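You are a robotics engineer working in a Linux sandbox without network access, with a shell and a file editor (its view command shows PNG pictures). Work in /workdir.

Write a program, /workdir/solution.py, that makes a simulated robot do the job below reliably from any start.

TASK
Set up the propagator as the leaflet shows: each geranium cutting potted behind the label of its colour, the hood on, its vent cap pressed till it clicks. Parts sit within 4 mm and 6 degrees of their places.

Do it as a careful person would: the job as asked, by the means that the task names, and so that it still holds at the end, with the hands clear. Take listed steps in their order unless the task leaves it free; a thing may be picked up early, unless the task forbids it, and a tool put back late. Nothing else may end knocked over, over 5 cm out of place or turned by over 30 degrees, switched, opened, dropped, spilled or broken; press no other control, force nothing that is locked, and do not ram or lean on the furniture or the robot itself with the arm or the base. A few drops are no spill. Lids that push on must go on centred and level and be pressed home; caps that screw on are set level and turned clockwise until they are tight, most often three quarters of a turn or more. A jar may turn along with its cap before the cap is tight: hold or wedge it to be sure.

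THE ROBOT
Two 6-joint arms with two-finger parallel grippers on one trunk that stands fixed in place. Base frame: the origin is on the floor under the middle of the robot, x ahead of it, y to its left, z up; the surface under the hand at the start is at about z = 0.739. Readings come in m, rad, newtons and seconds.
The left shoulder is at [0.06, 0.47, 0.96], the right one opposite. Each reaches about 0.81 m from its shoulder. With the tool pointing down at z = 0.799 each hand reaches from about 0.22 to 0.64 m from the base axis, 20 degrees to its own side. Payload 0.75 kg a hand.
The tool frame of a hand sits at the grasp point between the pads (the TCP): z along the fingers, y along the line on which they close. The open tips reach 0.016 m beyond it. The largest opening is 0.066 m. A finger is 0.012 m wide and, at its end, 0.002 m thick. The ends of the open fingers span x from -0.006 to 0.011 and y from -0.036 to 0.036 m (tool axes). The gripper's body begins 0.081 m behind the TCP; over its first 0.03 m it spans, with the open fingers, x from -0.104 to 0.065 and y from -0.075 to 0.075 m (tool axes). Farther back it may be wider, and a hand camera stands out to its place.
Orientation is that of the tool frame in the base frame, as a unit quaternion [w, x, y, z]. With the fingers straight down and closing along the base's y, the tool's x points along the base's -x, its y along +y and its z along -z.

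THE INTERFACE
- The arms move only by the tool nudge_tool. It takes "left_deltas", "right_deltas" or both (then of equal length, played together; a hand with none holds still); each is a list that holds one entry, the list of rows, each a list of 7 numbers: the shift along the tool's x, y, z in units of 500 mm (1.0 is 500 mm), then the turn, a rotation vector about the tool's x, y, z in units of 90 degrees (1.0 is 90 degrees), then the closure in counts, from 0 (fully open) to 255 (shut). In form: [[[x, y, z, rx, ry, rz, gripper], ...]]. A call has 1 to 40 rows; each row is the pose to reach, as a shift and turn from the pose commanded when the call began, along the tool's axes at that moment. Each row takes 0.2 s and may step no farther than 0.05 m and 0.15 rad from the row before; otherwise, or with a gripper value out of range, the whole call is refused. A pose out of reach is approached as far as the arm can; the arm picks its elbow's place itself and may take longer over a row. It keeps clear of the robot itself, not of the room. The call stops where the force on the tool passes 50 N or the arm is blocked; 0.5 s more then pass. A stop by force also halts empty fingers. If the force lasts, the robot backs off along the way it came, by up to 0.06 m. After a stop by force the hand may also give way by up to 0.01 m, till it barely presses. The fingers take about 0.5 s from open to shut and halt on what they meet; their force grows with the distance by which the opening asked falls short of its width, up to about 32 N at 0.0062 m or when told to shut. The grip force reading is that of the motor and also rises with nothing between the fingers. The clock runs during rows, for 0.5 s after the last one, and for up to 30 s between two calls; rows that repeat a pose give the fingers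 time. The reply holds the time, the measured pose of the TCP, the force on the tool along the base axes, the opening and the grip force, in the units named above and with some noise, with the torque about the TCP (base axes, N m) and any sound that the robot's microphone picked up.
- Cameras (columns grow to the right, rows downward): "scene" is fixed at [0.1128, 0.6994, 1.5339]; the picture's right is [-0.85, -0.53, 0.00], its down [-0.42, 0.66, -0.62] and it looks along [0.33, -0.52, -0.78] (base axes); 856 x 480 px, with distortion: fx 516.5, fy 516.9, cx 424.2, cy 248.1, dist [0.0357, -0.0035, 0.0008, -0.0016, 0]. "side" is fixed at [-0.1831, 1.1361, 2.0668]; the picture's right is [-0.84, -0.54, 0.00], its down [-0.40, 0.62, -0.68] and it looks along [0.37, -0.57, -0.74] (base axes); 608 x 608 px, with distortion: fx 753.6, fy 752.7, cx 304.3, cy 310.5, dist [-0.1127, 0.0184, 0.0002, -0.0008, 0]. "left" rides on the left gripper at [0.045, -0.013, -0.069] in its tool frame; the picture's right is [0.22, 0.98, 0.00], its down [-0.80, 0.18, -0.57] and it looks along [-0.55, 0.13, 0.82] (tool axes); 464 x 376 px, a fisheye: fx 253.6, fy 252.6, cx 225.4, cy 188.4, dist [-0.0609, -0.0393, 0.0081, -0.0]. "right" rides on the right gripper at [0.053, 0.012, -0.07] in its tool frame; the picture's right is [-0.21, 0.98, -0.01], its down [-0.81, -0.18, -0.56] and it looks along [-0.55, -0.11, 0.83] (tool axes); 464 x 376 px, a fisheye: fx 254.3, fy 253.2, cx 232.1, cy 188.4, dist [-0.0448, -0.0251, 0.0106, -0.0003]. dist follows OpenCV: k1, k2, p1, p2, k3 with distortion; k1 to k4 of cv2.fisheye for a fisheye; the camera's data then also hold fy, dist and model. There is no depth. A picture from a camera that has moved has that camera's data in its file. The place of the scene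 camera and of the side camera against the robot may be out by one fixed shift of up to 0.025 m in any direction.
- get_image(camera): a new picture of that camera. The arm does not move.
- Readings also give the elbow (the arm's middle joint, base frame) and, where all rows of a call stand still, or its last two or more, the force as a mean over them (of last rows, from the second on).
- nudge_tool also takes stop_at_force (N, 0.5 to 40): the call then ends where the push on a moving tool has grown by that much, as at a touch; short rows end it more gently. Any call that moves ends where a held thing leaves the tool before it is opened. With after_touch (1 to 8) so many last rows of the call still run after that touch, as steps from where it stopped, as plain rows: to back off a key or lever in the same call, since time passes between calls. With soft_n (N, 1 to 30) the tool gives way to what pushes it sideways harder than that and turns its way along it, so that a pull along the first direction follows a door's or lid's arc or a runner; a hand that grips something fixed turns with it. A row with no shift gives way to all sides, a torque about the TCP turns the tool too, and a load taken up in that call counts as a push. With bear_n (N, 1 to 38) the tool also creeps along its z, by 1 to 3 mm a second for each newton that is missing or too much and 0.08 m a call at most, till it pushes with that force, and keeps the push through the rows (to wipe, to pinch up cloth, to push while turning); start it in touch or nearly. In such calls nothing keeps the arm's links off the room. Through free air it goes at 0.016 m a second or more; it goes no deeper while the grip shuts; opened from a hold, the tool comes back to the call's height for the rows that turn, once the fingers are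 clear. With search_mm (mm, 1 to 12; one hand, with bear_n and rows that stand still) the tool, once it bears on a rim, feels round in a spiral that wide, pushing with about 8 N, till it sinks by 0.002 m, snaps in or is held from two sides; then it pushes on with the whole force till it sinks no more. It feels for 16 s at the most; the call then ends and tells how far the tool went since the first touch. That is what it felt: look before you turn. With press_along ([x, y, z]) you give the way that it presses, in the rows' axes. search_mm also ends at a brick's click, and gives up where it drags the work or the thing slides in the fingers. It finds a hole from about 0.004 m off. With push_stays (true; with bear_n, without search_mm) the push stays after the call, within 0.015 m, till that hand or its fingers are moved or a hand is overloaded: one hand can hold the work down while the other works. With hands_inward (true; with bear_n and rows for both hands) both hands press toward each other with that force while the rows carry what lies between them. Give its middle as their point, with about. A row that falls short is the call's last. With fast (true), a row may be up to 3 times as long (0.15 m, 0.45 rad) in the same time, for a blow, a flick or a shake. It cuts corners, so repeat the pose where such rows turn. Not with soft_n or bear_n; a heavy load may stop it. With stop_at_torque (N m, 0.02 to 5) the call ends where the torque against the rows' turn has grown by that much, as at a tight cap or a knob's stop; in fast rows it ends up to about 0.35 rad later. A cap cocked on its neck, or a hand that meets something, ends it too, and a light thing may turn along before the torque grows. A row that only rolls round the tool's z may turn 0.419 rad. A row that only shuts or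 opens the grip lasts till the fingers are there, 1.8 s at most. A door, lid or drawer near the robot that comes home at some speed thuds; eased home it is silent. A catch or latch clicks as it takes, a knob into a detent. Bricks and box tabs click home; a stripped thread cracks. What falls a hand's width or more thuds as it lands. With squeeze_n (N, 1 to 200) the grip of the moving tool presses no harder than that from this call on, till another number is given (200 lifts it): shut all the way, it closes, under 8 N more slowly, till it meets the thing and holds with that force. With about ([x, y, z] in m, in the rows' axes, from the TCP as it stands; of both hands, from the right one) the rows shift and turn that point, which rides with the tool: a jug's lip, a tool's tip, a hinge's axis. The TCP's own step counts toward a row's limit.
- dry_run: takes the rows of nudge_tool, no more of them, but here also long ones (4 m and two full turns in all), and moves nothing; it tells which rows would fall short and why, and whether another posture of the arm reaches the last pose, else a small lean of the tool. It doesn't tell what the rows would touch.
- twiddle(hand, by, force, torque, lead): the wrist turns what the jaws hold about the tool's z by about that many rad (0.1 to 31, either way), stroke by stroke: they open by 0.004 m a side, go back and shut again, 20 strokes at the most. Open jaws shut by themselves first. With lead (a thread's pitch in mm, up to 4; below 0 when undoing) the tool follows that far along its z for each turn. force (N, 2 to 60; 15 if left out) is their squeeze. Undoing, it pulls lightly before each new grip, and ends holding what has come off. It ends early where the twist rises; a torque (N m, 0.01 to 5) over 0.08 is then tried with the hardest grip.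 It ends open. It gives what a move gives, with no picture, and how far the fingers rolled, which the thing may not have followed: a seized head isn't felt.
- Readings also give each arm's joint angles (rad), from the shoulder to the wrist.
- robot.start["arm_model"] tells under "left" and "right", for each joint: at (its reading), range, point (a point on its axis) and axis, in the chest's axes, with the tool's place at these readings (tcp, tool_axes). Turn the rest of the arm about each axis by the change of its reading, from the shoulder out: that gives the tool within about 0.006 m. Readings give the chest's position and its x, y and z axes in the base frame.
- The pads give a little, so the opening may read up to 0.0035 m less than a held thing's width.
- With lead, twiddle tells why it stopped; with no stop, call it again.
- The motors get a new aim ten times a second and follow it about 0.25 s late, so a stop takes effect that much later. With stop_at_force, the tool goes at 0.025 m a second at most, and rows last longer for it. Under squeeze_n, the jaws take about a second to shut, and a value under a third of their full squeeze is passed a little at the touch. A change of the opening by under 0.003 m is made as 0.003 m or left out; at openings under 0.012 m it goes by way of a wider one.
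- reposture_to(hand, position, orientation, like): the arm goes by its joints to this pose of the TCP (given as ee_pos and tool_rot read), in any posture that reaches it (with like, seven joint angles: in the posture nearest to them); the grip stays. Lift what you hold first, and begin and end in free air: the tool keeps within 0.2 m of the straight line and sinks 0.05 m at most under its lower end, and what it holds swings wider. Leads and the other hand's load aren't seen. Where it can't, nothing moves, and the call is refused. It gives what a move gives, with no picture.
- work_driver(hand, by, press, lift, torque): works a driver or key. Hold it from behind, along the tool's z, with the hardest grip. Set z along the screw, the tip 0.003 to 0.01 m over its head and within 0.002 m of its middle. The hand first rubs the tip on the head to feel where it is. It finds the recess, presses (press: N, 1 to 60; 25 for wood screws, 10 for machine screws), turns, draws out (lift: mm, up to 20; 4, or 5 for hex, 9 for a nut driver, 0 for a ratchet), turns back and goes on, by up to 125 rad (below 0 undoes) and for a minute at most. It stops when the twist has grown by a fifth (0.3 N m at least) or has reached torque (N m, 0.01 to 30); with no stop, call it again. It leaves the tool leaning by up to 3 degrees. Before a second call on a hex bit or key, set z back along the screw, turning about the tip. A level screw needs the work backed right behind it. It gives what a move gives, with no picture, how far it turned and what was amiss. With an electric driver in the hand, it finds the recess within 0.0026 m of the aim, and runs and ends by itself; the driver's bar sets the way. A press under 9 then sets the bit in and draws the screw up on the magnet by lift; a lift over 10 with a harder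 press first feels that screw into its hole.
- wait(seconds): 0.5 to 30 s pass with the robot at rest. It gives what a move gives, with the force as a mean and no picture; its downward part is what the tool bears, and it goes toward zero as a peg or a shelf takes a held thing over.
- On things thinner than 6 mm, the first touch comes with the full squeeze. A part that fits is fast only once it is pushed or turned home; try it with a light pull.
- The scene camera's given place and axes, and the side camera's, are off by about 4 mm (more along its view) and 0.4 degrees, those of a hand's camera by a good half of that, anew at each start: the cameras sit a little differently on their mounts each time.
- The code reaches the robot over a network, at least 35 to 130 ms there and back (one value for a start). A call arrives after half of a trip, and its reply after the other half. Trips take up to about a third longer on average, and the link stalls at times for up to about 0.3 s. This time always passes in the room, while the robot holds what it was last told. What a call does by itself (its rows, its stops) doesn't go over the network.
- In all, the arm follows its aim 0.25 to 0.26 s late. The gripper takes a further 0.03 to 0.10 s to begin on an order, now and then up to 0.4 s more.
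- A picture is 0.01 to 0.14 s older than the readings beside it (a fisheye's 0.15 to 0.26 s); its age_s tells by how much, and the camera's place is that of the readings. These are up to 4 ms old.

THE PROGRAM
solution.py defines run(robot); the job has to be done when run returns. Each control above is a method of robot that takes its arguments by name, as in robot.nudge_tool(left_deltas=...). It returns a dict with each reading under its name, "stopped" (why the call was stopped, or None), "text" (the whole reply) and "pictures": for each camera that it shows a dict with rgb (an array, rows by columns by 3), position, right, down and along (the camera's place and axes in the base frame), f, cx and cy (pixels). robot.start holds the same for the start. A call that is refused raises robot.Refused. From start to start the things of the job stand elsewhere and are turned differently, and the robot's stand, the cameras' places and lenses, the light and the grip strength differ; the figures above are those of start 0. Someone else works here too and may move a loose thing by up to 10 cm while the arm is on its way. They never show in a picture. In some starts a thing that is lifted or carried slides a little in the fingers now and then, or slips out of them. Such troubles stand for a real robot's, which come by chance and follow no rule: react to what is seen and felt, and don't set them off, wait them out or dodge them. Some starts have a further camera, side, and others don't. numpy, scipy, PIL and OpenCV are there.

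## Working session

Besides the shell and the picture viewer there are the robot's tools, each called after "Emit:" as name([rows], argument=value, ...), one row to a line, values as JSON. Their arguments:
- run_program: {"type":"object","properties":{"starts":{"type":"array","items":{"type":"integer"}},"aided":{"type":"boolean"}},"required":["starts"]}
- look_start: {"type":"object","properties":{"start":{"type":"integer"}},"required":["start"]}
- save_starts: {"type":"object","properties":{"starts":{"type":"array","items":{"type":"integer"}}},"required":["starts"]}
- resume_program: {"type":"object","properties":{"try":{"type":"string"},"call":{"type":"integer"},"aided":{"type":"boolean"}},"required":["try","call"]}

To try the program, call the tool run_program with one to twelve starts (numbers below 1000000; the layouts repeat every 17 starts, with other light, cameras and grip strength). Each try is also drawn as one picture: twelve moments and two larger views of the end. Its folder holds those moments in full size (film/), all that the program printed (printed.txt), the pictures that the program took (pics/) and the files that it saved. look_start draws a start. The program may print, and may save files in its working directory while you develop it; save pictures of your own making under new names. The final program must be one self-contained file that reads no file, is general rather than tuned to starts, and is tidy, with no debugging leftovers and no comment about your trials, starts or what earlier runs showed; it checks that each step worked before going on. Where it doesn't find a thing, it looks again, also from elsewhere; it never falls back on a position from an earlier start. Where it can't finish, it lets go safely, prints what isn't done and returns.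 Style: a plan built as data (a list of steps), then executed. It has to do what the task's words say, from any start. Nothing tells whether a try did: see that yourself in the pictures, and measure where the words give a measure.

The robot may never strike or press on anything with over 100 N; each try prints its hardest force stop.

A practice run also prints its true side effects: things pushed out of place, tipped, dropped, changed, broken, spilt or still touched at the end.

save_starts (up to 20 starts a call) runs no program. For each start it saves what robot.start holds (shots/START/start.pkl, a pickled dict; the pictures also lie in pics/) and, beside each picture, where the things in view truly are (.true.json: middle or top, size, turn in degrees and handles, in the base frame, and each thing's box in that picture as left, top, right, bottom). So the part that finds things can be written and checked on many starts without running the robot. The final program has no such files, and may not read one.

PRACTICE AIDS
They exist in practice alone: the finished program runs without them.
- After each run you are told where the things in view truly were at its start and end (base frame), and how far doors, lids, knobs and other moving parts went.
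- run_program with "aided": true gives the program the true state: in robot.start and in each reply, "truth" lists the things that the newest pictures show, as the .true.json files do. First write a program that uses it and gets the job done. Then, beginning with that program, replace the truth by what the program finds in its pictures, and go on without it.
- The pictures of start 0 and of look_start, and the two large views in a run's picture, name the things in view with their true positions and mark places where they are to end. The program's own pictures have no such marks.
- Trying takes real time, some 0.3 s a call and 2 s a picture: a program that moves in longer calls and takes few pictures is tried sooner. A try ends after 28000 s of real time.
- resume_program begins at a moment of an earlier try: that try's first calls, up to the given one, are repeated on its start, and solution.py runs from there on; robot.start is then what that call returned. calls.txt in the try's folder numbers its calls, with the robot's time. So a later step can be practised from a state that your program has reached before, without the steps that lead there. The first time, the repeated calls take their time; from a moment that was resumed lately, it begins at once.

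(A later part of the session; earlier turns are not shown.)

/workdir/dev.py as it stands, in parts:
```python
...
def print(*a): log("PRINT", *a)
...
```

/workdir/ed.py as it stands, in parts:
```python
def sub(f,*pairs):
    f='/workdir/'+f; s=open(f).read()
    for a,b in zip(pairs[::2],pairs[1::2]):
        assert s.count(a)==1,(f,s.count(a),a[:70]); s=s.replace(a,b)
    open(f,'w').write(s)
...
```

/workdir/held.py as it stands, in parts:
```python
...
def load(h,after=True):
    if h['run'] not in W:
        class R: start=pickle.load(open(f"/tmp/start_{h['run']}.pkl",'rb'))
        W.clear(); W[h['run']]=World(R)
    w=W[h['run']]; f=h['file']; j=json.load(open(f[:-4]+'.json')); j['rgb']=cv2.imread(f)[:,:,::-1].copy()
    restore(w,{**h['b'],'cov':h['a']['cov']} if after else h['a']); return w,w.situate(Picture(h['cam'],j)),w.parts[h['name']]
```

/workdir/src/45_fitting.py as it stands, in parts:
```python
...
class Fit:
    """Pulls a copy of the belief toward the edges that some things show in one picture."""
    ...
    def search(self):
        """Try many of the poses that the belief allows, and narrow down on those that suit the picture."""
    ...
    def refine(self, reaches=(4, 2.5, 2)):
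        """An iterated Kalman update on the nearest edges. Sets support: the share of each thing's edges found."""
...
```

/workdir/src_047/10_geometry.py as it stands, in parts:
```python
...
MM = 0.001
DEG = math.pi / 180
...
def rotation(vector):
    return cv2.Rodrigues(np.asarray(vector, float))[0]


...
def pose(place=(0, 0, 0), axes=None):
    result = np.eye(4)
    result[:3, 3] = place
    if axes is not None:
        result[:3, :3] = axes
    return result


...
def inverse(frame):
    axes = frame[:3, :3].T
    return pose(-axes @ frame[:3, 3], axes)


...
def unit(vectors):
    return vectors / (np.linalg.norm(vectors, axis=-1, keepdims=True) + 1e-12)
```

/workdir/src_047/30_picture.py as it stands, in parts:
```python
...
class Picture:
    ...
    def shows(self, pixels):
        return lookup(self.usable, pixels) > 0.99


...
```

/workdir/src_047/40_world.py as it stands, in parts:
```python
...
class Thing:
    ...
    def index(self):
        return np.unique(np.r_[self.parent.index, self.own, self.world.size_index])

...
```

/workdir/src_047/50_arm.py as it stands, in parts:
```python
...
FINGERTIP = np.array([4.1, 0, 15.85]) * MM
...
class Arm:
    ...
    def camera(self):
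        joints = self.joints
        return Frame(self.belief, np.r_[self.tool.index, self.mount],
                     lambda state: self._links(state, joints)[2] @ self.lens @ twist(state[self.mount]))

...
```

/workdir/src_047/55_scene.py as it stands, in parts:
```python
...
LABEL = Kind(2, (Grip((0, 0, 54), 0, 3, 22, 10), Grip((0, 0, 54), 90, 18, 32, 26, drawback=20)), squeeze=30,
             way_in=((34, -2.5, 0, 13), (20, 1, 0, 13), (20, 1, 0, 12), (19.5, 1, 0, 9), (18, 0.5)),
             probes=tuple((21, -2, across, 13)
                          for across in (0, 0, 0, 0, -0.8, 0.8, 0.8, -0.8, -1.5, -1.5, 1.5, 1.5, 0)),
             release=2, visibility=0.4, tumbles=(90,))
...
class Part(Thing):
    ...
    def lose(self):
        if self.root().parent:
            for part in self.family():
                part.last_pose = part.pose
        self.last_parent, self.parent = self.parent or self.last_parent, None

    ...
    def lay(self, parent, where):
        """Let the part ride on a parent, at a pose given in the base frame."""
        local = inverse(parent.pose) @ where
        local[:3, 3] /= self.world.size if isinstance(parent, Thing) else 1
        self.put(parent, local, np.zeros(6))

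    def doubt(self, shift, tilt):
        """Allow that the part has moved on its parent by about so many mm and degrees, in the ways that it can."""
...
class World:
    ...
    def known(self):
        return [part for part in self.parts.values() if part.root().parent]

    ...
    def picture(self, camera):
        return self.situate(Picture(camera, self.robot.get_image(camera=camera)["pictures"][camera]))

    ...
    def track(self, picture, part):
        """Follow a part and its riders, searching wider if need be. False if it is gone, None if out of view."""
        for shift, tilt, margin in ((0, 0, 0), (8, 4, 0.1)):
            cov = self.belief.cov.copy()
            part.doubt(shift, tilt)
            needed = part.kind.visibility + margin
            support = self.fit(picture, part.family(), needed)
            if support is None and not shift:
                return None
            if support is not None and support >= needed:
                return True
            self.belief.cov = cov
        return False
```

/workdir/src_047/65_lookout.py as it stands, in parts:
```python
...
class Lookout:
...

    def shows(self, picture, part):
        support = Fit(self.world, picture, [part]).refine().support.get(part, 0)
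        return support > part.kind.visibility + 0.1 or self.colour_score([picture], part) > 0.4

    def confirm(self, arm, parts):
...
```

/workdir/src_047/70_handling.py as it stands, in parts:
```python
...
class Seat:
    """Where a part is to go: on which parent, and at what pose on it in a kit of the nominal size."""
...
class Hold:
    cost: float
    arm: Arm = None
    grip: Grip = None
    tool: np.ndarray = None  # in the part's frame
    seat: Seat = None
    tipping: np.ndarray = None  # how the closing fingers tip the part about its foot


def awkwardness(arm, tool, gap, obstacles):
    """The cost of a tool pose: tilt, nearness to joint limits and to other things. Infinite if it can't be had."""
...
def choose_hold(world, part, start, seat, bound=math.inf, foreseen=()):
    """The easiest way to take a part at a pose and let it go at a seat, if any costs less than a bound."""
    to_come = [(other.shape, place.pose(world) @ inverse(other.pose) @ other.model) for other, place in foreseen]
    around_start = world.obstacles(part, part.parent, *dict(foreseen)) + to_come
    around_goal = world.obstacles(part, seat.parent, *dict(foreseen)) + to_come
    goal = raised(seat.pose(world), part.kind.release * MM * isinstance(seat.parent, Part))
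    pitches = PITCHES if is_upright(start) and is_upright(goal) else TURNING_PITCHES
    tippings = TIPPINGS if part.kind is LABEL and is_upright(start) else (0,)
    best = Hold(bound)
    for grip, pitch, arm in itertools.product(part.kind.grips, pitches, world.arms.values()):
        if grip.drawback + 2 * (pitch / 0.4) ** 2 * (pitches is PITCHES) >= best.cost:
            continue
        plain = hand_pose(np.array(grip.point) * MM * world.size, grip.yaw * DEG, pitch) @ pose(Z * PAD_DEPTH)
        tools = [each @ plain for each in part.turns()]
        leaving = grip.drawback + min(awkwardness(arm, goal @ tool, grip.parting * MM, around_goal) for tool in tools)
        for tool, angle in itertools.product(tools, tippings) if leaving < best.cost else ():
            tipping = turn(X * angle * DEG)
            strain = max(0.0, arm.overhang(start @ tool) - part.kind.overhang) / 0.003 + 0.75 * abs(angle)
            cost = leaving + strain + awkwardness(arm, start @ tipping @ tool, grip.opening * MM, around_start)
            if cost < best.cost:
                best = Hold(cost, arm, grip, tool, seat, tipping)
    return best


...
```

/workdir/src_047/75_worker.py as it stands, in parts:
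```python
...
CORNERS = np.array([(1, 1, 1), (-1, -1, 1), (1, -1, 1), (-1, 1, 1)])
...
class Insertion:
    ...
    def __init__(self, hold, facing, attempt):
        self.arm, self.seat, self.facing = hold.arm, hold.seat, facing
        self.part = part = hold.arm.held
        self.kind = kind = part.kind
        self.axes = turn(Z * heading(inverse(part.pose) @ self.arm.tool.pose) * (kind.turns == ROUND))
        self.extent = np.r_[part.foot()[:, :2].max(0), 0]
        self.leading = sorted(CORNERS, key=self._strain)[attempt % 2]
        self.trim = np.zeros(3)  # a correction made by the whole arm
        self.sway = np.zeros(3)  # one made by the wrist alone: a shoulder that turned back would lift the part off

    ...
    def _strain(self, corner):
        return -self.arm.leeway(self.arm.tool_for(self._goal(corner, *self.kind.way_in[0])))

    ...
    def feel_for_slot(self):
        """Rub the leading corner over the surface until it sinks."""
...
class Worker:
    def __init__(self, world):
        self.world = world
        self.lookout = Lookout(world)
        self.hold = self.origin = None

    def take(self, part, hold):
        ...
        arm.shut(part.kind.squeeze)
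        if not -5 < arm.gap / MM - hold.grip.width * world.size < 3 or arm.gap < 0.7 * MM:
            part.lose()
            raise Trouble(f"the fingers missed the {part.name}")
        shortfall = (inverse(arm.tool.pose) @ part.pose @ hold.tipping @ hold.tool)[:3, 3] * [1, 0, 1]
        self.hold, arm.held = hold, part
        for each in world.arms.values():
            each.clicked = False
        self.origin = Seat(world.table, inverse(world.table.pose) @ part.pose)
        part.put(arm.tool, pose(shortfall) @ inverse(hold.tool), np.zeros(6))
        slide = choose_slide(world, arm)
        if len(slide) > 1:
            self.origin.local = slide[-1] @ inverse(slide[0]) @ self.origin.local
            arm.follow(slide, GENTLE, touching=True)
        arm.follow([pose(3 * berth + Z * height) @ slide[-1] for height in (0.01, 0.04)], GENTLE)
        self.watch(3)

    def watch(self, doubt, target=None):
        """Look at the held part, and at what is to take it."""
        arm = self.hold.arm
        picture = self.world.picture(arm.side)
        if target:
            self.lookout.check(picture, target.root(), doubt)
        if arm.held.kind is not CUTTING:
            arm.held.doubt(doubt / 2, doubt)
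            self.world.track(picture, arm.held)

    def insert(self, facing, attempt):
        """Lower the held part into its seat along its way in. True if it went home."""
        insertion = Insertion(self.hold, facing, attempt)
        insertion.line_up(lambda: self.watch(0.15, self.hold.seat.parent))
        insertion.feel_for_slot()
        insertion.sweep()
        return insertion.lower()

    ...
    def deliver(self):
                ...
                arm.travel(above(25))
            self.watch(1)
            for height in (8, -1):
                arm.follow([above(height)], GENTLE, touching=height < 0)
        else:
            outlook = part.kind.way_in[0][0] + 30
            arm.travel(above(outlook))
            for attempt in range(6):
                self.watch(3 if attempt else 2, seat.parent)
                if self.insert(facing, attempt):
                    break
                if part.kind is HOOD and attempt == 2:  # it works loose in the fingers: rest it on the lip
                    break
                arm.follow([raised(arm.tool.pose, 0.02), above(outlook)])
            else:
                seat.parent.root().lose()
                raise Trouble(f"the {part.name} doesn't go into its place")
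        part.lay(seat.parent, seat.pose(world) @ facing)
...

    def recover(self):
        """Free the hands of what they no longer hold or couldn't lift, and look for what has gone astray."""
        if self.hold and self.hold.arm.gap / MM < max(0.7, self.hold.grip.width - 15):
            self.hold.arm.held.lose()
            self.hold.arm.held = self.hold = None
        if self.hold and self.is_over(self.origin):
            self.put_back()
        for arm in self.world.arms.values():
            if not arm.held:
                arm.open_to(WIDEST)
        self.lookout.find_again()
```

```bash
cd /workdir && cat src/50_arm.py; cat t53.py held.py; cat ex13.py; cat mk.sh rs.sh
```

```text
# ---------------------------------------------------------------- the arms

UPPER_ARM, FOREARM, HAND = np.array([0.05955, 0, 0.3]), 0.3, 0.1997
JOINT_RANGE = np.array([[-3.0, -1.0, 0.36, -2.9, 0.2, -3.0], [3.0, 1.21, 2.9, 2.9, 2.17, 3.0]])
FINGERTIP = np.array([4.1, 0, 15.85]) * MM
WIDEST = 66 * MM
NEAREST = 0.14  # that the tool may come to the shoulder's upright axis
ROW_TIME, TURN_RATE = 0.2, 0.65
BRISK, STEADY, GENTLE, CREEP = 0.2, 0.07, 0.025, 0.005
CLICK = re.compile("heard:.*(click|snap)")

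FINGERS = {side: finger_shape(side) for side in (-1, 1)}
HAND_SHAPE = Shape(0, [box("hand", (-35, 40), (-75, 75), (-150, -81)), box("hand", (-106, -30), (-30, 30), (-150, -81)),
                    box("hand", (30, 68), (-32, 32), (-115, -62)), box("hand", (-35, 35), (-45, 45), (-235, -150))])
LINK_SHAPES = (Shape(0, [box("hand", (-30, 85), (-55, 55), (-60, 335))]),
               Shape(0, [box("hand", (-30, 30), (-50, 50), (0, 310))]))


def links_of(joints):
    """Poses of upper arm, forearm and tool, seen from the shoulder."""
    upper = turn(Z * joints[0]) @ turn(Y * joints[1])
    fore = upper @ pose(UPPER_ARM, rotation(Y * joints[2]))
    wrist = fore @ pose(Z * FOREARM, rotation(Z * joints[3]) @ rotation(Y * joints[4]))
    return upper, fore, wrist @ pose(Z * HAND, rotation(Z * joints[5]))


def joints_of(tool):
    """Joint angles, elbow up, for a tool pose seen from the shoulder. Out of reach, the arm is stretched."""
    wrist = tool[:3, 3] - tool[:3, 2] * HAND
    upper, crook = np.linalg.norm(UPPER_ARM), math.atan2(UPPER_ARM[0], UPPER_ARM[2])
    bend = math.acos(np.clip((wrist @ wrist - upper ** 2 - FOREARM ** 2) / (2 * upper * FOREARM), -1, 1))
    swing = math.atan2(wrist[1], wrist[0])
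    lift = (math.atan2(math.hypot(*wrist[:2]), wrist[2]) - crook
            - math.atan2(FOREARM * math.sin(bend), upper + FOREARM * math.cos(bend)))
    rest = (rotation(Z * swing) @ rotation(Y * (lift + bend + crook))).T @ tool[:3, :3]
    return np.array([swing, lift, bend + crook, math.atan2(rest[1, 2], rest[0, 2]), lean(rest),
                     math.atan2(rest[2, 1], -rest[2, 0])])


def hand_pose(fingertip, yaw, pitch=0.0):
    """The tool with its fingertips at a point: pointing down, tilted by pitch toward the direction yaw."""
    return pose(fingertip, rotation(Z * yaw) @ rotation(Y * (math.pi - pitch))) @ pose(-FINGERTIP)


def in_mm(frame):
    return frame @ np.diag([MM, MM, MM, 1])


def hand_parts(tool, gap):
    return [(HAND_SHAPE, in_mm(tool))] + [(FINGERS[side], in_mm(tool @ pose(Y * side * gap / 2))) for side in FINGERS]


class Trouble(Exception):
    """A step went wrong in a way that calls for a fresh look."""


class Arm:
    """Moves a hand to true poses: it allows for the believed calibration and for the lag of its soft joints."""

    def __init__(self, world, robot, side):
        self.world, self.robot, self.side = world, robot, side
        self.belief = belief = world.belief
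        start = robot.start
        self.outward = 1 if side == "left" else -1
        self.shoulder = pose(np.add(start["chest position"], start["arm_model"][side]["point"][1]))
        self.stand = belief.add(spread([6, 6, 1], 0.2))
        self.offsets = belief.add(np.array([0.8, 0.5, 0.5, 3, 2.5, 3.5]) * DEG)
        self.jitter = belief.add(np.zeros(6))
        self.mount = belief.add(spread([1.8, 1.8, 3], 0.25))
        self.closure, self.held, self.clicked = 0, None, False
        self._read(start)
        self._lose_command()
        self.lag = np.zeros((2, 6))
        self.direction = np.zeros(6)
        self.aim = self.joints

        self.lens = inverse(self.command) @ Picture(side, start["pictures"][side]).told
        self.tool = Frame(belief, np.r_[self.stand, self.offsets, self.jitter],
                          lambda state: self._links(state, self.joints)[2])
        self.fingers = [Thing(world, f"{side} finger", FINGERS[way], scaled=False) for way in FINGERS]

    def _read(self, reply):
        mirror = np.array([-1, 1, 1, -1, 1, -1]) if self.side == "left" else 1
        self.joints = np.delete(reply[f"{self.side}_joint angles"], 2) * mirror
        self.gap = reply[f"{self.side}_finger_gap"]
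        self.forget_jitter()
        return reply

    def forget_jitter(self):
        self.belief.reset(self.jitter, np.full(6, 0.0008))

    def _links(self, state, joints):
        shoulder = self.shoulder @ twist(state[self.stand])
        return [shoulder @ link for link in links_of(joints + state[self.offsets] + state[self.jitter])]

    def camera(self):
        joints = self.joints
        return Frame(self.belief, np.r_[self.tool.index, self.mount],
                     lambda state: self._links(state, joints)[2] @ self.lens @ twist(state[self.mount]))

    def fingers_in(self, picture):
        """The fingers, placed as they were when the hand's camera took a picture."""
        tool = Frame(self.belief, picture.camera.index,
                     lambda state: picture.camera.at(state) @ inverse(self.lens @ twist(state[self.mount])))
        for finger, way in zip(self.fingers, FINGERS):
            finger.put(tool, pose(Y * way * self.gap / 2), spread([0, 0.1, 0], 0))
        return self.fingers

    def screens(self, camera):
        """The arm's parts that can hide things from a camera."""
        *links, tool = self._links(self.belief.mean, self.joints)
        parts = [*zip(LINK_SHAPES, map(in_mm, links)), *hand_parts(tool, self.gap)]
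        return parts[-2:] if camera == self.side else parts

    def tool_for(self, goal):
        """The tool pose that brings the held part to a goal."""
        return goal @ inverse(self.held.pose) @ self.tool.pose

    def joints_for(self, tool):
        state = self.belief.mean
        return joints_of(inverse(self.shoulder @ twist(state[self.stand])) @ tool) - state[self.offsets]

    def leeway(self, tool):
        """How far, in rad, the joints stay from their limits at this pose: negative where it is out of reach."""
        joints = self.joints_for(tool)
        return min((joints - JOINT_RANGE[0]).min(), (JOINT_RANGE[1] - joints).min())

    def overhang(self, tool):
        """How far out from the shoulder the arm's weight lies: the mean of elbow, wrist and tool."""
        _, fore, hand = links_of(self.joints_for(tool))
        return sum(math.hypot(*point[:2]) for point in (fore[:3, 3], moved(fore, Z * FOREARM), hand[:3, 3])) / 3

    def within_reach(self, tool):
        """The pose, drawn in as far as the arm's length requires, or pushed out to clear the trunk."""
        offset = (self.shoulder[:3, 3] - tool[:3, 3]) * [1, 1, 0]
        tool = pose(unit(offset) * min(0.0, np.linalg.norm(offset) - NEAREST)) @ tool
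        for _ in range(100):
            joints = self.joints_for(tool)
            if joints[2] > JOINT_RANGE[0, 2] and joints[1] < JOINT_RANGE[1, 1]:
                break
            tool = pose(unit(offset) * 3 * MM) @ tool
        return tool

    def _command_for(self, joints):
        """The pose to ask for so that the joints, which sag and rub, come to rest at these angles."""
        self.direction = np.clip(self.direction + (joints - self.aim) / 0.0015, -1, 1)
        self.aim = joints
        heft = self.held.kind.heft if self.held else 0.0
        lever = np.linalg.norm(moved(links_of(joints)[1], Z * FOREARM)[:2]) * (1 + heft)
        sag = np.array([0, -4 - 45 * lever, -7 - 14 * heft, 0, 0, 0]) / 1000
        friction = np.array([2.5, 6 + 23 * lever, 4, 2, 2, 2.5]) / 1000
        learnt = self.lag.mean(0) + self.direction * (self.lag[1] - self.lag[0]) / 2
        asked = joints + sag + friction * self.direction + learnt
        return self.shoulder @ links_of(np.clip(asked, JOINT_RANGE[0] - 0.03, JOINT_RANGE[1] + 0.01))[2]

    def _learn(self):
        miss = np.clip(self.aim - self.joints, -0.03, 0.03)
        shares = np.full((2, 6), 0.75)
        shares[int(self.direction[1] < 0), 1] = 0.2
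        self.lag = np.clip(self.lag + shares * miss, -0.06, 0.06)
        self.aim = self.aim - 0.75 * miss
        self.command_known &= bool(np.abs(self.lag).max() < 0.045)

    def send(self, commands, closing=0, **options):
        """Play commanded poses, one a row, while the fingers close by so many counts a row."""
        poses = subdivided([self.command, *commands], 0.049, 0.148)
        for first in range(0, len(poses), 20):
            steps = [inverse(self.command) @ each for each in poses[first:first + 20]]
            rows = []
            for step in steps:
                self.closure = min(255, self.closure + closing)
                rows.append(np.r_[step[:3, 3] / 0.5, rotation_vector(step) / (90 * DEG)].tolist() + [self.closure])
            reply = self._read(self.robot.nudge_tool(**{f"{self.side}_deltas": [rows]}, **options))
            self.command = poses[first + len(steps) - 1]
            self.clicked |= bool(CLICK.search(reply["text"]))
            self.command_known &= "out of reach" not in reply["text"]
            if reply["stopped"]:
                self._lose_command()
                break
        return reply

    def _lose_command(self):
        self.command, self.command_known = self.shoulder @ links_of(self.joints)[2], False

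    def _paced(self, path, speed):
        """Joint angles one row apart along a path: easing in and out, and slow where the joints have far to go."""
        path = [self.within_reach(tool) for tool in path[:1] + subdivided(path, 0.015, 0.1)]
        joints = np.array([self.joints_for(tool) for tool in path])
        steps = np.c_[list(map(gap_between, path, path[1:])), abs(np.diff(joints[:, 1:3], axis=0))]
        rates = speed, min(TURN_RATE, 20 * speed), 1.5 * speed + 0.03, 3 * speed + 0.06
        clock = np.cumsum([0, *(steps / rates).max(1) + 1e-6])
        strides = np.ones(math.ceil(clock[-1] / ROW_TIME) + 1)
        strides[[0, -1]] = 0.6, 0.4
        places = np.interp(np.cumsum(strides) / strides.sum() * clock[-1], clock, np.arange(len(path))) - 1e-9
        return [self.joints_for(blend(path[int(place)], path[int(place) + 1], place % 1)) for place in places]

    def follow(self, path, speed=STEADY, touching=False):
        """Move the tool along true poses. In free air, what it falls short by is allowed for from then on."""
        commands = [self._command_for(joints) for joints in self._paced([self.tool.pose, *path], speed)]
        reply = self.send(commands + commands[-1:])
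        if reply["stopped"]:
            raise Trouble(f"the {self.side} arm was stopped: {reply['stopped']}")
        if not touching:
            self._learn()

    def travel(self, goal):
        """Rise above everything on the table, swing over and come down to the goal."""
        if self.held or not self.command_known:
            self.follow([self._aloft(self.tool.pose)])
        if not self.command_known:
            self._renew_command()
        self.follow([*self._swing(goal), goal], self.held.kind.pace if self.held else BRISK)

    def _swing(self, goal):
        """Poses aloft that lead over a goal: evenly in the joints, and with the hand kept level if they allow it."""
        ends = [self.joints_for(self.within_reach(self._aloft(tool))) for tool in (self.tool.pose, goal)]
        even = [self._links(self.belief.mean, joints)[2] for joints in np.clip(np.linspace(*ends, 13), *JOINT_RANGE)]
        ups = np.linspace(even[0][2, :3], even[-1][2, :3], len(even))
        level = [self.within_reach(self._aloft(tool @ turn(arc(up, tool[2, :3])))) for tool, up in zip(even, ups)]
        strides = np.diff([self.joints_for(tool) for tool in level], axis=0)
        return level if min(map(self.leeway, level)) > -0.02 and abs(strides).max() < 0.9 else map(self._aloft, even)

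    def _aloft(self, tool):
        parts = hand_parts(tool, self.gap)
        if self.held:
            parts.append((self.held.shape, tool @ inverse(self.tool.pose) @ self.held.model))
        return raised(tool, max(0.0, self.world.ceiling() + 0.01 * bool(self.held) - lowest(parts)))

    def _renew_command(self):
        """After a stop the commanded pose is unknown: set it afresh where the hand is, or else on the next way."""
        position = self.command[:3, 3].tolist()
        x, y, z, w = Rotation.from_matrix(self.command[:3, :3]).as_quat().tolist()
        with contextlib.suppress(self.robot.Refused):
            self._read(self.robot.reposture_to(hand=self.side, position=position, orientation=[w, x, y, z]))
            self.lag[:] = 0
            self.command_known = True

    def view(self, point, swerve=0.0, pitch=0.0, distance=0.3):
        """A tool pose from which the hand's camera faces a point. swerve turns it from the shoulder's line of sight."""
        x, y, _ = point - self.shoulder[:3, 3]
        return self.facing(point, hand_pose((0, 0, 0), math.atan2(y, x) + swerve, pitch), distance)

    def facing(self, point, tool, distance):
        """The tool pose shifted so that the hand's camera faces a point from that far."""
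        return self.within_reach(self._aloft(pose(point - moved(tool @ self.lens, Z * distance)) @ tool))

    def park(self):
        spot = self.shoulder[:3, 3] + [0.25, 0.2 * self.outward, 0.04]
        goal = hand_pose(spot, 30 * DEG * self.outward)
        if self.held:
            goal[:3, :3] = rotation(Z * (0.6 * self.outward - self.joints[0])) @ self.tool.pose[:3, :3]
            goal[:2, 3] += goal[:2, 2] * HAND / 2
        if gap_between(self.tool.pose, goal)[0] > 0.06:
            self.travel(goal)

    def open_to(self, gap):
        closure = round(255 * max(0.0, 1 - gap / WIDEST))
        if closure != self.closure:
            self.closure = closure
            self.send([self.command])

    def let_go(self, gap):
        """Open the fingers and draw them back. Should they catch inside a rim, they are first lifted out of it."""
        held_gap = self.gap
        self.open_to(gap)
        if self.gap < gap - 5 * MM:
            self.open_to(held_gap + 3 * MM)
            self.follow([raised(self.tool.pose, 0.01)], GENTLE)
            self.open_to(gap)
        self.follow([raised(self.tool.pose @ pose(-Z * 0.04), 0.04)])
        self.open_to(WIDEST)

    def shut(self, squeeze):
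        self.send([self.command] * ((255 - self.closure) // 15 + 3), closing=15, squeeze_n=squeeze)

    def press_down(self, forces):
        """Push on what lies under the fingertips, harder and harder until it clicks, and ease off again."""
        start = moved(self.tool.pose, FINGERTIP)

        def recentred(rise):
            drift = (moved(self.tool.pose, FINGERTIP) - start) * [1, 1, 0]
            return [pose((Z * rise - drift) * share) @ self.command for share in (0.25, 0.5, 0.75, 1)]

        for force in forces:
            commands = recentred(0)
            self.send(commands + commands[-1:] * 8, bear_n=force, press_along=(-self.tool.pose[2, :3]).tolist())
            if self.clicked:
                break
        for _ in range(15):
            if moved(self.tool.pose, FINGERTIP)[2] < start[2] + 0.015:
                self.send(recentred(0.012))
        self._lose_command()


import pickle,numpy as np
O=pickle.load(open('/tmp/fol0.pkl','rb'))+pickle.load(open('/tmp/fol1.pkl','rb'))
def px(f): # error across the line of sight
    d=f-[45,-13,-69]; return d[:2]/d[2]*135
for th,fb,pr in [(.25,0,0),(.25,1,0),(.25,3,0),(.15,1,0),(.35,1,0),(.25,1,.02),(.25,2,.03),(.15,2,.03),(.35,2,.03),(0,0,9)]:
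    res={}
    for run,n,name,pitch,d,true,c in O:
        def merit(x):
            if x[2] is None: return -9
            w,l,P=x[2]; end=(P[:,2]<0.1)&(abs(P[:,1])<1)
            return (w-th)@l+fb*w[end].sum()-pr*abs(x[0])
        b=max(c,key=merit); e=abs(px(b[1])-px(true))
        res.setdefault(('white' in name,d!=0),[]).append(e[0]<2 and e[1]<1.2)
    print(th,fb,pr,{('w' if k[0] else 'c')+('piv' if k[1] else '0'):'%d/%d'%(sum(v),len(v)) for k,v in sorted(res.items())})
th,fb,pr=.25,1.5,.02
for run,n,name,pitch,d,true,c in O:
    b=max(c,key=merit); e=px(b[1])-px(true)
    if not(abs(e[0])<2 and abs(e[1])<1.2): print(run,n,name[:3],round(pitch),d,e.round(1),'%.1f'%merit(b))
from see import *
H=pickle.load(open('/tmp/held.pkl','rb')); W={}
def load(h,after=True):
    if h['run'] not in W:
        class R: start=pickle.load(open(f"/tmp/start_{h['run']}.pkl",'rb'))
        W.clear(); W[h['run']]=World(R)
    w=W[h['run']]; f=h['file']; j=json.load(open(f[:-4]+'.json')); j['rgb']=cv2.imread(f)[:,:,::-1].copy()
    restore(w,{**h['b'],'cov':h['a']['cov']} if after else h['a']); return w,w.situate(Picture(h['cam'],j)),w.parts[h['name']]
STATES = [("032_start113", "seat white label"), ("032_start104", "seat purple label"), ("032_start105", "seat red label"), ("032_start116", "seat pink label")]
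WAYS, OUT = dict(N=0), []
@wrap(Arm, "follow")
def _(old, a, path, speed=STEADY, **k):
    old(a, path, speed, **k)
    if k and OUT:
        seat = OUT[0]; rel = inverse(seat.pose(a.world)) @ a.held.pose; c = moved(rel, a.held.foot()); c = c[c[:, 2].argsort()[:2]].mean(0) / MM / a.world.size
        OUT.append("%.0f,%.1f,%.0f" % (abs(c[0]) - 8.9 if lean(rel) > .1 else rel[0, 3] / MM, rel[1, 3] / MM, c[2]))
LABEL_LIFTS = (0, 0)
T = lambda n: [t for t in REC.truth if t["name"] == n][0]
def body(robot):
    def off(s):
        d = pickle.load(open(f"/workdir/runs/{s[0]}/dev.pkl", "rb"))
        return abs(abs(d["checks"][s[1]]["arms"]["left"]["joints"]) - abs(np.delete(robot.r.start["left_joint angles"], 2))).sum()
    RUN, STEP = min(STATES, key=off)
    w = resumed(RUN, STEP); w.tabletop = np.array([[0, 0, 1]])
    for a in w.arms.values(): a._read(robot.r.start)
    k = Worker(w); plan = make_plan(w); names = list(map(str, plan)); part, seat = plan[names.index(STEP)].arguments
    while not k.hold: k.take(part, choose_hold(w, part, part.pose, seat))
    arm = k.hold.arm; above = lambda h, f: arm.tool_for(raised(seat.pose(w), h * MM) @ f); obstacles = w.obstacles(part, seat.parent)
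    f = min(part.turns(), key=lambda f: (awkwardness(arm, above(2, f), 0.01, obstacles), -arm.leeway(above(2, f))))
    arm.travel(above(62, f)); res = {}
    for i in range(12):
        for name, way in WAYS.items():
            k.watch(3, seat.parent); OUT[:] = [seat]
            ok = k.insert(f, i); log('TRY', int(ok), *OUT[1:]); res[name] = res.get(name, "") + "01"[ok]
            arm.follow([raised(arm.tool.pose, 0.03), above(62, f)])
    _print(RUN, res)
def run(robot): dev_run(robot, body)
cat src/*.py dev.py ex8.py > solution.py
# rs.sh RUN "step" "['more steps']"
cd /workdir; (cat src/*.py dev.py; echo; echo "RUN, STEP, MORE = '$1', '$2', ${3:-[]}"; cat ex11.py) > solution.py
```

```bash
cd /workdir && cat dev.py; cat t51.py; sed -n 1,108p src/25_kit.py | grep -n -A16 "def label_shape\|def grid_shape"
```

```text
# ================= development harness (not part of the final program)
import pickle, time, os, traceback
np.set_printoptions(precision=1, suppress=True, linewidth=220)
_LOG = open("log.txt", "w", buffering=1)
class Rec:
    def __init__(s, robot):
        s.r, s.start, s.Refused, s.n, s.pics, s.t, s.truth, s.calls = robot, robot.start, robot.Refused, 0, 0, 0.0, robot.start.get("truth"), []
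    def __getattr__(s, name):
        def call(**kw):
            s.n += 1
            r = getattr(s.r, name)(**kw)
            s.t = r.get("t", s.t)
            if name == "get_image": s.pics += 1; s.truth = (r.get("truth") or []) + [t for t in s.truth or [] if "clay" in t["name"] and not any(np.linalg.norm(np.subtract(u["centre"], t["centre"])) < .03 for u in r.get("truth") or []) or t["name"] not in [u["name"] for u in r.get("truth") or []]]
            else:
                x = [l for l in r.get("text", "").split("\n") if l and not l.startswith(("left_", "right_", "chest", "t:", "truth", "stops so far", "left joints", "right joints"))]
                if x: log("   TEXT", name, " | ".join(x)[:400])
            s.calls.append((name, kw, {k: v for k, v in r.items() if k != "pictures"}))
            return r
        return call
REC = None
_print = print
def log(*a): _print("%3d %5.1f" % (REC.n, REC.t), *a, file=_LOG)
def wrapped(angle, period=2 * math.pi): return (angle + period / 2) % period - period / 2
def six(T): return np.r_[T[:3, 3] / MM, rotation_vector(T) / DEG]
def wdiff(a, b): return np.r_[(a[:3, 3] - b[:3, 3]) / MM, rotation_vector(a[:3, :3] @ b[:3, :3].T) / DEG]
def true_of(part, m=None):
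    w = part.name.split()
    c = [t for t in REC.truth or [] if t["name"].endswith(w[-1]) and (len(w) == 1 or w[1] == "pot" or t["name"].startswith(w[0]))]
    return min(c, key=lambda t: np.linalg.norm(t["centre"] - (part.middle if m is None else m))) if c else None
def terr(part):
    t = true_of(part) if isinstance(part, Part) and part.parent else None
    if not t: return ""
    return "err%s yaw%.0f tilt %.0f/%s" % ((part.middle - t["centre"]) / MM, 0 if part.kind.turns == ROUND else wrapped(heading(part.pose) / DEG - t["yaw"], 180), lean(part.pose) / DEG, t.get("tilt"))
def snapshot(w):
    return dict(mean=w.belief.mean.copy(), cov=w.belief.cov.copy(),
                parts={k: (None if p.parent is None else "table" if p.parent is w.table else getattr(p.parent, "name", None) or [s for s, a in w.arms.items() if a.tool is p.parent][0], p.local.copy()) for k, p in w.parts.items()},
                arms={s: dict(held=a.held and a.held.name, **{k: np.copy(v) if isinstance(v, np.ndarray) else v for k, v in vars(a).items() if isinstance(v, (np.ndarray, float, int, bool))}) for s, a in w.arms.items()})
def restore(w, s):
    k = len(w.belief.mean) - len(s["mean"]); w.belief.mean, w.belief.cov = np.pad(s["mean"], (0, k)), np.pad(np.array(s["cov"], float), (0, k))
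    for k, (par, local) in s["parts"].items():
        w.parts[k].parent = None if par is None else w.table if par == "table" else w.arms[par].tool if par in w.arms else w.parts[par]; w.parts[k].local = local
    for side, d in s["arms"].items():
        vars(w.arms[side]).update(d); w.arms[side].held = d["held"] and w.parts[d["held"]]
SNAPS = {}
def wrap(cls, name):
    def deco(f):
        old = getattr(cls, name)
        setattr(cls, name, lambda self, *a, **k: f(old, self, *a, **k))
    return deco
@wrap(World, "picture")
def _(old, w, camera):
    p = old(w, camera); s = snapshot(w); s["cov"] = s["cov"].astype(np.float32); SNAPS[REC.pics] = [camera, s, None]; return p
@wrap(World, "fit")
def _(old, w, picture, things, *a):
    t = time.process_time(); LAST[:] = [None]; sup = old(w, picture, things, *a); s = snapshot(w); del s["cov"]
    if REC.pics in SNAPS: SNAPS[REC.pics][2] = s
    if not QUIET: log("look#%d" % REC.pics, picture.name[0], things[0].name if things else "", "n%d" % len(LAST[0] or ()), sup and "%.2f" % sup, *["%s:%.1f" % (t.name, v) for t, v in (LAST[0] or {}).items() if v < 0.5 and len(LAST[0]) > 1], terr(things[0]) if things else "")
    return sup
LAST = [None]
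@wrap(Fit, "refine")
def _(old, f, *a):
    old(f, *a)
    if LAST[0] is None: LAST[0] = dict(f.support)
    return f
@wrap(Arm, "_read")
def _(old, a, reply):
    a.force = np.array(reply[f"{a.side}_ft_force"]); return old(a, reply)
@wrap(Arm, "follow")
def _(old, a, path, *args, **k):
    try: return old(a, path, *args, **k)
    finally: log("  move", a.side[0], (moved(path[-1], FINGERTIP) - a.world.table.pose[:3, 3]) / MM, "miss", wdiff(a.tool.pose, path[-1]), "F", a.force)
@wrap(Arm, "shut")
def _(old, a, *args, **k):
    old(a, *args, **k); log("  shut gap %.1f" % (a.gap / MM))
@wrap(Survey, "search")
def _(old, s, part, rests, *a):
    found = old(s, part, rests, *a); SCORES.extend(found); return found
SCORES, QUIET = [], []
@wrap(Lookout, "adopt")
def _(old, k, pictures, part, place):
    QUIET.append(1); sup = old(k, pictures, part, place); QUIET.pop()
    ADOPT.setdefault(part.name, []).append("%.2f+%.2f" % (([sc for sc, T in SCORES if T is place] + [9])[0], sup)); return sup
ADOPT = {}
@wrap(Lookout, "calibrate")
def _(old, k, pictures):
    QUIET.append(1); x = old(k, pictures); QUIET.pop(); log("CALIB look#%d" % REC.pics, round(x), len(k.world.known())); return x
@wrap(Lookout, "find")
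def _(old, k, pictures, parts, *a, **kw):
    ADOPT.clear(); SCORES.clear(); old(k, pictures, parts, *a, **kw)
    for p in parts: x = ADOPT.get(p.name, [""]); log("FIND", p.name, x[-1] if p.parent else "NONE", terr(p), "of", *x[:-1 if p.parent else 9])
@wrap(Lookout, "colour_score")
def _(old, k, pictures, part):
    x = old(k, pictures, part); log("COLOUR", part.name, "%.2f" % x); return x
@wrap(Lookout, "shows")
def _(old, k, picture, part):
    LAST[:] = [None]; x = old(k, picture, part); log("SHOWS", part.name, x, "%.2f" % LAST[0].get(part, -1)); return x
@wrap(Worker, "insert")
def _(old, k, *a):
    ok = old(k, *a); p = k.hold.arm.held; log("INSERT", p.name, ok, six(inverse(k.hold.seat.pose(k.world)) @ p.pose)[:3]); return ok
@wrap(Worker, "is_seated")
def _(old, k, p, seat):
    ok = old(k, p, seat)
    if p.parent is seat.parent and p.root().parent: log("SEAT", p.name, ok, six(inverse(seat.pose(k.world)) @ p.pose)[:3], "%.0f" % (lean(p.pose) / DEG), terr(p))
    return ok
@wrap(Arm, "press_down")
def _(old, a, f):
    PRESS[:] = [a.tool.pose]; old(a, f); PRESS.clear()
PRESS, GRIPPED = [], {}
@wrap(Thing, "put")
def _(old, p, parent, *a):
    if isinstance(p, Part) and p.parent and any(parent is x.tool for x in p.world.arms.values()):
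        t = true_of(p); GRIPPED[p.name] = (p.middle - t["centre"]) if t else 0
    old(p, parent, *a)
@wrap(Worker, "watch")
def _(old, k, *a):
    p = k.hold.arm.held; m = p.middle
    try: old(k, *a)
    finally:
        t = true_of(p, m)
        if t:
            d = (t["centre"] - m + GRIPPED.get(p.name, 0)) / MM
            if np.linalg.norm(d) > 3.5: log("SLIDE", p.name, d.round().astype(int), "tilt", t.get("tilt"), "left", p.parent and round(np.linalg.norm(t["centre"] - p.middle + GRIPPED.get(p.name, 0)) / MM))
@wrap(Arm, "send")
def _(old, a, *args, **k):
    x = old(a, *args, **k)
    if PRESS: log("BEAR", k.get("bear_n"), wdiff(a.tool.pose, PRESS[0])[:3], a.force)
    return x
_route, _carry, _run = choose_route, carry_out, run
def choose_route(w, p, *a):
    t = time.process_time(); h = _route(w, p, *a); log("ROUTE", p.name, "%.1f" % h.cost, h.arm and (h.arm.side, round(180 - lean(h.tool) / DEG), h.grip.drawback + round(lean(h.tipping) / DEG) / 10, h.seat.parent is w.table and h.seat.local[:3, 3] / MM), "%.0fs" % (time.process_time() - t)); return h
def carry_out(k, step):
    
    if str(step) not in CHECKS: checkpoint(k.world, str(step))
    CHECKS["tabletop"] = k.world.tabletop; return _carry(k, step)
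def print(*a): log("PRINT", *a)
def dev_run(robot, body):
    global REC
    REC = Rec(robot)
    try: body(REC)
    except Exception:
        log(traceback.format_exc()); _print(traceback.format_exc()[-200:])
    finally:
        pickle.dump(dict(start=START[0] if START else robot.start, snaps=SNAPS, calls=REC.calls, checks=CHECKS), open("dev.pkl", "wb"))
CHECKS, START = {}, []
def checkpoint(w, name):
    CHECKS[name] = snapshot(w); log("=== CHECKPOINT", name)
def resumed(run, name):
    d = pickle.load(open(f"/workdir/runs/{run}/dev.pkl", "rb")); REC.start = d["start"]; START.append(d["start"])
    w = World(REC); restore(w, d["checks"][name]); return w
XS = dict(zip(LEAFLET_ORDER, 68 * (np.arange(4) - 1.5)))
from see import *
import collections,re
R=pickle.load(open('/tmp/scan.pkl','rb')); P={}
for r in R: P.setdefault((r[0],r[2]),r[3])
S=collections.defaultdict(list)
for (run,name),p in P.items():
    if run[:3]>='044':
        x=re.findall(f'INSERT {name} (\\w)',open(f'runs/{run}/log.txt').read()); S[round(p/7)*7].append(''.join(x))
for k in sorted(S): print(k,len(S[k]),[x for x in S[k] if x!='T'])
ALL=PITCHES
import off
for run in sorted(glob.glob('runs/048_*')+glob.glob('runs/044_*')):
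    r=Run(run[5:]); w=r.w; o=[]
    for c,x in zip(LEAFLET_ORDER,PLACES):
        restore(w,r.d['checks'][f'seat {c} label']); part=w.parts[c+' label']; seat=Seat(w.parts['grid'],pose(np.array([x,LABEL_ROW,-20])*MM)); t=[]
        for ps in (ALL,ALL[ALL>-0.01]):
            off.PITCHES=ps; h=choose_hold(w,part,part.pose,seat)
            t.append('%.1f@%d'%(h.cost,round(math.degrees(math.atan2(*(-h.tool[2,:3])[[0,2]])))) + '!'*(h.grip.drawback>0) if h.arm else 'none')
        o.append(' > '.join(dict.fromkeys(t)))
    print(run[14:],' | '.join(o))
35:def grid_shape():
36-    marks = [(rectangle((141, 51), 8, (30, 14)), "grid", "shade")]
37-    plate, around = [rectangle((134, 44), 8, (10, 4))], [rectangle((152, 62), 8, (6, 4))]
38-    for x in PLACES:
39-        marks.append((circle(24.1, 8, 20, (x, POT_ROW), -1), "grid", "shade"))
40-        marks.append((rectangle((9.5, 2), 8, (5, 1), (x, LABEL_ROW), -1), "grid", "slot"))
41-        plate.append(circle(3, 8, 2, (x, -22)))
42-        around.append(circle(15, 8, 6, (x, POT_ROW)))
43-    swatch = "pale", np.vstack(plate), np.vstack(around)
44-    return Shape(0.08, [box("grid", (-141, 141), (-51, 51), (0, 8))], marks, [swatch])
45-
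46-
47-def pot_shape():
48-    solids = [Cone("clay", (18.7, 27.8), (0, 47.5), (20, 5)), Cone("clay", (28.5, 28.5), (47.5, 52), (32, 1))]
49-    wall = np.vstack([circle(22, 48, 10), circle(13, 8, 5)])
50-    around = np.vstack([circle(40, 48, 10), circle(34, 8, 6)])
51-    return Shape(0.3, solids, [(circle(23.5, 52, 24, outward=-1), "clay", "hollow")], [("clay", wall, around)])
--
61:def label_shape(colour):
62-    """A white label's face may be as grey as the table: it is known by its bright top."""
63-    def lines(ys, zs):
64-        return np.vstack([stroke((-8, y, z), (8, y, z), Z, 3) for y in ys for z in zs])
65-
66-    solids = [box(colour, (-8.9, 8.9), (-1.45, 1.45), (0, 62), 4.2)]
67-    sides = [np.vstack([stroke((x, y, 30), (x, y, 85), Z, 3) for y in (-10, 10)]) for x in (-18, 18)]
68-    if colour != "white":
69-        return Shape(0.12, solids, swatches=[(colour, lines([0], (36, 50, 58, 62)), side) for side in sides])
70-    return Shape(0.12, solids, [(rectangle((8.9, 1.45), 62, (5, 1)), colour, "table")],
71-                 [("glint", lines([0], (60, 63)), side) for side in sides])
72-
73-
74-def hood_shape():
75-    solids = [*frame_of("band", (146.3, 56.3), (145.6, 55.6), (0, 7.8), 11),
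76-              box("clear", (-146, 146), (-56, 56), (7.8, 96), 13),
77-              box("green", (-24, 24), (-6.8, 6.8), (96.6, 114.7), 4)]
```

```bash
cd /workdir && cat > t54.py <<'E'
import pickle,numpy as np
O=pickle.load(open('/tmp/fol0.pkl','rb'))+pickle.load(open('/tmp/fol1.pkl','rb'))
def px(f):
    d=f-[45,-13,-69]; return d[:2]/d[2]*135
for th,fb,pr,lim in [(.25,1.5,.02,24),(.25,1.5,.05,24),(.25,1.5,.08,24),(.25,1.5,.12,24),(.25,1.5,.02,12),(.25,1.5,.05,12),(0,0,9,24)]:
    res={}
    for run,n,name,pitch,d,true,c in O:
        def merit(x):
            if x[2] is None or abs(x[0])>lim: return -9e3
            w,l,P=x[2]; end=(P[:,2]<0.1)&(abs(P[:,1])<1)
            return (w-th)@l+fb*w[end].sum()-pr*abs(x[0])
        b=max(c,key=merit); e=abs(px(b[1])-px(true))
        res.setdefault(('white' in name,abs(d)),[]).append(e[0]<2 and e[1]<1.2)
    print(th,fb,pr,lim,{('w' if k[0] else 'c')+str(k[1]):'%d/%d'%(sum(v),len(v)) for k,v in sorted(res.items())})
E
python t54.py; grep -n "CONVINCING =" src/*.py; cat ed.py; cat ex8.py ex11.py
```

```text
0.25 1.5 0.02 24 {'w0': '113/125', 'w10': '47/56', 'w18': '61/69'}
0.25 1.5 0.05 24 {'w0': '116/125', 'w10': '45/56', 'w18': '60/69'}
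0.25 1.5 0.08 24 {'w0': '116/125', 'w10': '45/56', 'w18': '61/69'}
0.25 1.5 0.12 24 {'w0': '116/125', 'w10': '45/56', 'w18': '55/69'}
0.25 1.5 0.02 12 {'w0': '114/125', 'w10': '47/56', 'w18': '55/69'}
0.25 1.5 0.05 12 {'w0': '116/125', 'w10': '45/56', 'w18': '54/69'}
0 0 9 24 {'w0': '115/125', 'w10': '29/56', 'w18': '1/69'}
src/60_survey.py:22:CONVINCING = 0.22
def sub(f,*pairs):
    f='/workdir/'+f; s=open(f).read()
    for a,b in zip(pairs[::2],pairs[1::2]):
        assert s.count(a)==1,(f,s.count(a),a[:70]); s=s.replace(a,b)
    open(f,'w').write(s)
def between(f,a,b,new):
    f='/workdir/'+f; s=open(f).read(); i=s.index(a); j=s.index(b,i+1) if b else len(s); open(f,'w').write(s[:i]+new+s[j:])
def run(robot): dev_run(robot, _run)
def body(robot):
    w = resumed(RUN, STEP); w.tabletop = pickle.load(open(f"/workdir/runs/{RUN}/dev.pkl", "rb"))["checks"]["tabletop"]
    for a in w.arms.values(): a._read(robot.r.start)
    k = Worker(w); plan = make_plan(w); names = list(map(str, plan))
    for s in [plan[names.index(n)] for n in [STEP] + MORE]:
        if not carry_out(k, s): break
    carry_out(k, Step("withdraw"))
def run(robot): dev_run(robot, body)
```

```bash
cd /workdir && cat > /tmp/e.py <<'E'
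import sys; sys.path.insert(0,'/workdir')
from ed import *
sub('src/70_handling.py',
'''        leaving = grip.drawback + min(awkwardness(arm, goal @ tool, grip.parting * MM, around_goal) for tool in tools)
''',
'''        leaving = grip.drawback + min(awkwardness(arm, goal @ tool, grip.parting * MM, around_goal) for tool in tools)
        if part.kind is LABEL and pitch < 0:  # a finger would hide its foot from the hand's camera
            leaving += min(4.0, -12 * pitch)
''')
sub('src/55_scene.py',
'''            self.belief.cov = cov
        return False
''',
'''            self.belief.cov = cov
        return False

    def track_swivel(self, picture, label):
        """A push at its foot swivels a label between the pads: take the angle at which most of its outline shows."""
        local = label.local

        def swivel(angle):
            label.local = pose(FINGERTIP, rotation(Y * angle * DEG)) @ pose(-FINGERTIP) @ local

        def merit(angle):
            swivel(angle)
            edges = Fit(self, picture, [label]).search().refine().edges.get(label)
            if not edges:
                return -100 - abs(angle)
            clarity = edges.weight / edges.share
            is_foot = (edges.points[:, 2] < 0.1) & (abs(edges.points[:, 1]) < 1)
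            return (clarity - 0.25) @ edges.length + 1.5 * clarity[is_foot].sum() - 0.05 * abs(angle)

        swivel(max(range(-24, 25, 4), key=merit))
''')
sub('src/75_worker.py',
'''        self.leading = sorted(CORNERS, key=self._strain)[attempt % 2]
''',
'''        corners = sorted(CORNERS, key=self._strain)
        self.leading = corners[attempt % 2]
        if kind is LABEL and attempt % 2:  # its other side leads, so that it isn't swivelled the same way again
            self.leading = -corners[0] * [1, 1, -1] if self._strain(corners[-1]) < -0.1 else self.leading
''')
E
sed -n 1,30p src/10_geometry.py; grep -n "_strain" -B2 -A3 src/75_worker.py | head -30
```

```text
"""Sets up the propagator: grid, pots, cuttings, labels, hood and vent cap, in the leaflet's order.

The robot finds the parts by their colours and fits models of them to the edges in its pictures. One belief holds
their poses together with the errors of arms and cameras, so every look sharpens both. The job is a list of steps
(make_plan); each is worked at until it is seen, felt or heard to be done (carry_out).
"""
import contextlib
import heapq
import itertools
import math
import re
from dataclasses import dataclass, field

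import cv2
import numpy as np
from scipy.spatial import ConvexHull
from scipy.spatial.transform import Rotation

MM = 0.001
DEG = math.pi / 180
X, Y, Z = np.eye(3)


# ---------------------------------------------------------------- poses (4 x 4)

def rotation(vector):
    return cv2.Rodrigues(np.asarray(vector, float))[0]


def rotation_vector(matrix):
16-        self.axes = turn(Z * heading(inverse(part.pose) @ self.arm.tool.pose) * (kind.turns == ROUND))
17-        self.extent = np.r_[part.foot()[:, :2].max(0), 0]
18:        self.leading = sorted(CORNERS, key=self._strain)[attempt % 2]
19-        self.trim = np.zeros(3)  # a correction made by the whole arm
20-        self.sway = np.zeros(3)  # one made by the wrist alone: a shoulder that turned back would lift the part off
21-
--
26-        return self.seat.pose(world) @ self.facing @ self.axes @ pose(place + tip, cant) @ pose(-tip) @ self.axes.T
27-
28:    def _strain(self, corner):
29-        return -self.arm.leeway(self.arm.tool_for(self._goal(corner, *self.kind.way_in[0])))
30-
31-    def _tool_at(self, stage):
```

```bash
cd /workdir && python - <<'E'
s=open('/tmp/e.py').read()
s=s[:s.index("sub('src/75_worker.py',")]
exec(s)
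sub('src/75_worker.py',
'''        self.leading = sorted(CORNERS, key=self._strain)[attempt % 2]
''',
'''        corners = sorted(CORNERS, key=self._strain)
        is_two_way = kind is LABEL and self._strain(corners[-1]) < -0.12  # then one try undoes the other's swivel
        self.leading = corners[-attempt % (4 if is_two_way else 2)]
''',
'''    def watch(self, doubt, target=None):
''','''    def watch(self, doubt, target=None, jolted=False):
''',
'''            arm.held.doubt(doubt / 2, doubt)
            self.world.track(picture, arm.held)
''','''            arm.held.doubt(doubt / 2, doubt)
            if jolted and arm.held.kind is LABEL:
                self.world.track_swivel(picture, arm.held)
            self.world.track(picture, arm.held)
''',
'''                self.watch(3 if attempt else 2, seat.parent)
''','''                self.watch(3 if attempt else 2, seat.parent, hold.tries > 0)
                hold.tries += 1
''',
'''        self.hold = self.origin = None
''','''        self.hold = self.origin = self.source = None
''',
'''        self.origin = Seat(world.table, inverse(world.table.pose) @ part.pose)
''','''        self.source = part.parent, part.pose
        self.origin = Seat(world.table, inverse(world.table.pose) @ part.pose)
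''',
'''    def recover(self):
''','''    def write_off(self):
        """The held part has slipped out. If that was over a place that takes it, it is likeliest to lie there."""
        part, seat = self.hold.arm.held, self.hold.seat
        for parent, place in (self.source, (seat.parent, seat.pose(self.world))):
            if parent in self.world.known() and np.linalg.norm((place - part.pose)[:2, 3]) < 0.02:
                part.lay(parent, place)
                break
        part.lose()
        self.hold.arm.held = self.hold = None

    def recover(self):
''',
'''            self.hold.arm.held.lose()
            self.hold.arm.held = self.hold = None
''','''            self.write_off()
''')
sub('src/70_handling.py','''    tipping: np.ndarray = None  # how the closing fingers tip the part about its foot
''','''    tipping: np.ndarray = None  # how the closing fingers tip the part about its foot
    tries: int = 0  # at bringing the part into its seat
''')
sub('src/65_lookout.py',
'''    def shows(self, picture, part):
''','''    def shows(self, picture, part):
        if part.kind is LABEL and abs(unit(part.middle - picture.camera.pose[:3, 3]) @ part.pose[:3, 1]) < 0.25:
            return False  # seen edge on, it would look the same if it lay on its side
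''')
E
grep -n "SHOWS.*label" runs/048_start212/log.txt | head -20; grep -n "get_image\|CHECKPOINT" runs/048_start216/log.txt | sed -n 1,30p
```

```text
351:311 563.2 SHOWS white label True 0.89
416:369 692.0 SHOWS purple label True 1.00
450:399 742.0 SHOWS red label True 0.93
483:427 786.4 SHOWS pink label True 0.92
525:453 838.0 SHOWS red label True 1.00
526:453 838.0 SHOWS pink label True 0.95
527:453 838.0 SHOWS purple label True 0.89
528:453 838.0 SHOWS white label True 0.77
1:  0   0.0 === CHECKPOINT survey
49: 36  57.7 === CHECKPOINT seat grid
79: 62 130.5 === CHECKPOINT seat purple pot
106: 86 169.9 === CHECKPOINT seat pink pot
133:109 208.0 === CHECKPOINT seat white pot
161:133 245.9 === CHECKPOINT seat red pot
188:156 284.7 === CHECKPOINT stage hood
190:156 284.7 === CHECKPOINT seat red cutting
216:179 323.9 === CHECKPOINT seat white cutting
241:202 364.0 === CHECKPOINT seat pink cutting
266:225 402.1 === CHECKPOINT seat purple cutting
292:249 442.3 === CHECKPOINT seat white label
324:279 496.3 === CHECKPOINT seat red label
358:309 545.6 === CHECKPOINT seat pink label
395:343 612.1 === CHECKPOINT seat purple label
430:375 672.1 === CHECKPOINT stage cap
432:375 672.1 === CHECKPOINT inspect grid
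492:381 685.1 === CHECKPOINT seat hood
614:555 1013.3 === CHECKPOINT withdraw
```

```bash
cd /workdir && python - <<'E'
from ed import *
sub('src/75_worker.py',
'''    def watch(self, doubt, target=None, jolted=False):
''','''    def watch(self, doubt, target=None):
''',
'''            if jolted and arm.held.kind is LABEL:
                self.world.track_swivel(picture, arm.held)
            self.world.track(picture, arm.held)
''','''            if self.hold.jolted and arm.held.kind is LABEL:
                self.world.track_swivel(picture, arm.held)
            self.world.track(picture, arm.held)
        self.hold.jolted = False
''',
'''                self.watch(3 if attempt else 2, seat.parent, hold.tries > 0)
                hold.tries += 1
''','''                self.watch(3 if attempt else 2, seat.parent)
''',
'''        insertion.feel_for_slot()
''','''        self.hold.jolted = True
        insertion.feel_for_slot()
''')
sub('src/70_handling.py','''    tries: int = 0  # at bringing the part into its seat
''','''    jolted: bool = False  # whether the part has been pushed against something since the last look
''')
E
sh mk.sh; python -c "import ast;ast.parse(open('solution.py').read())"
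```

```text
(no output)
```

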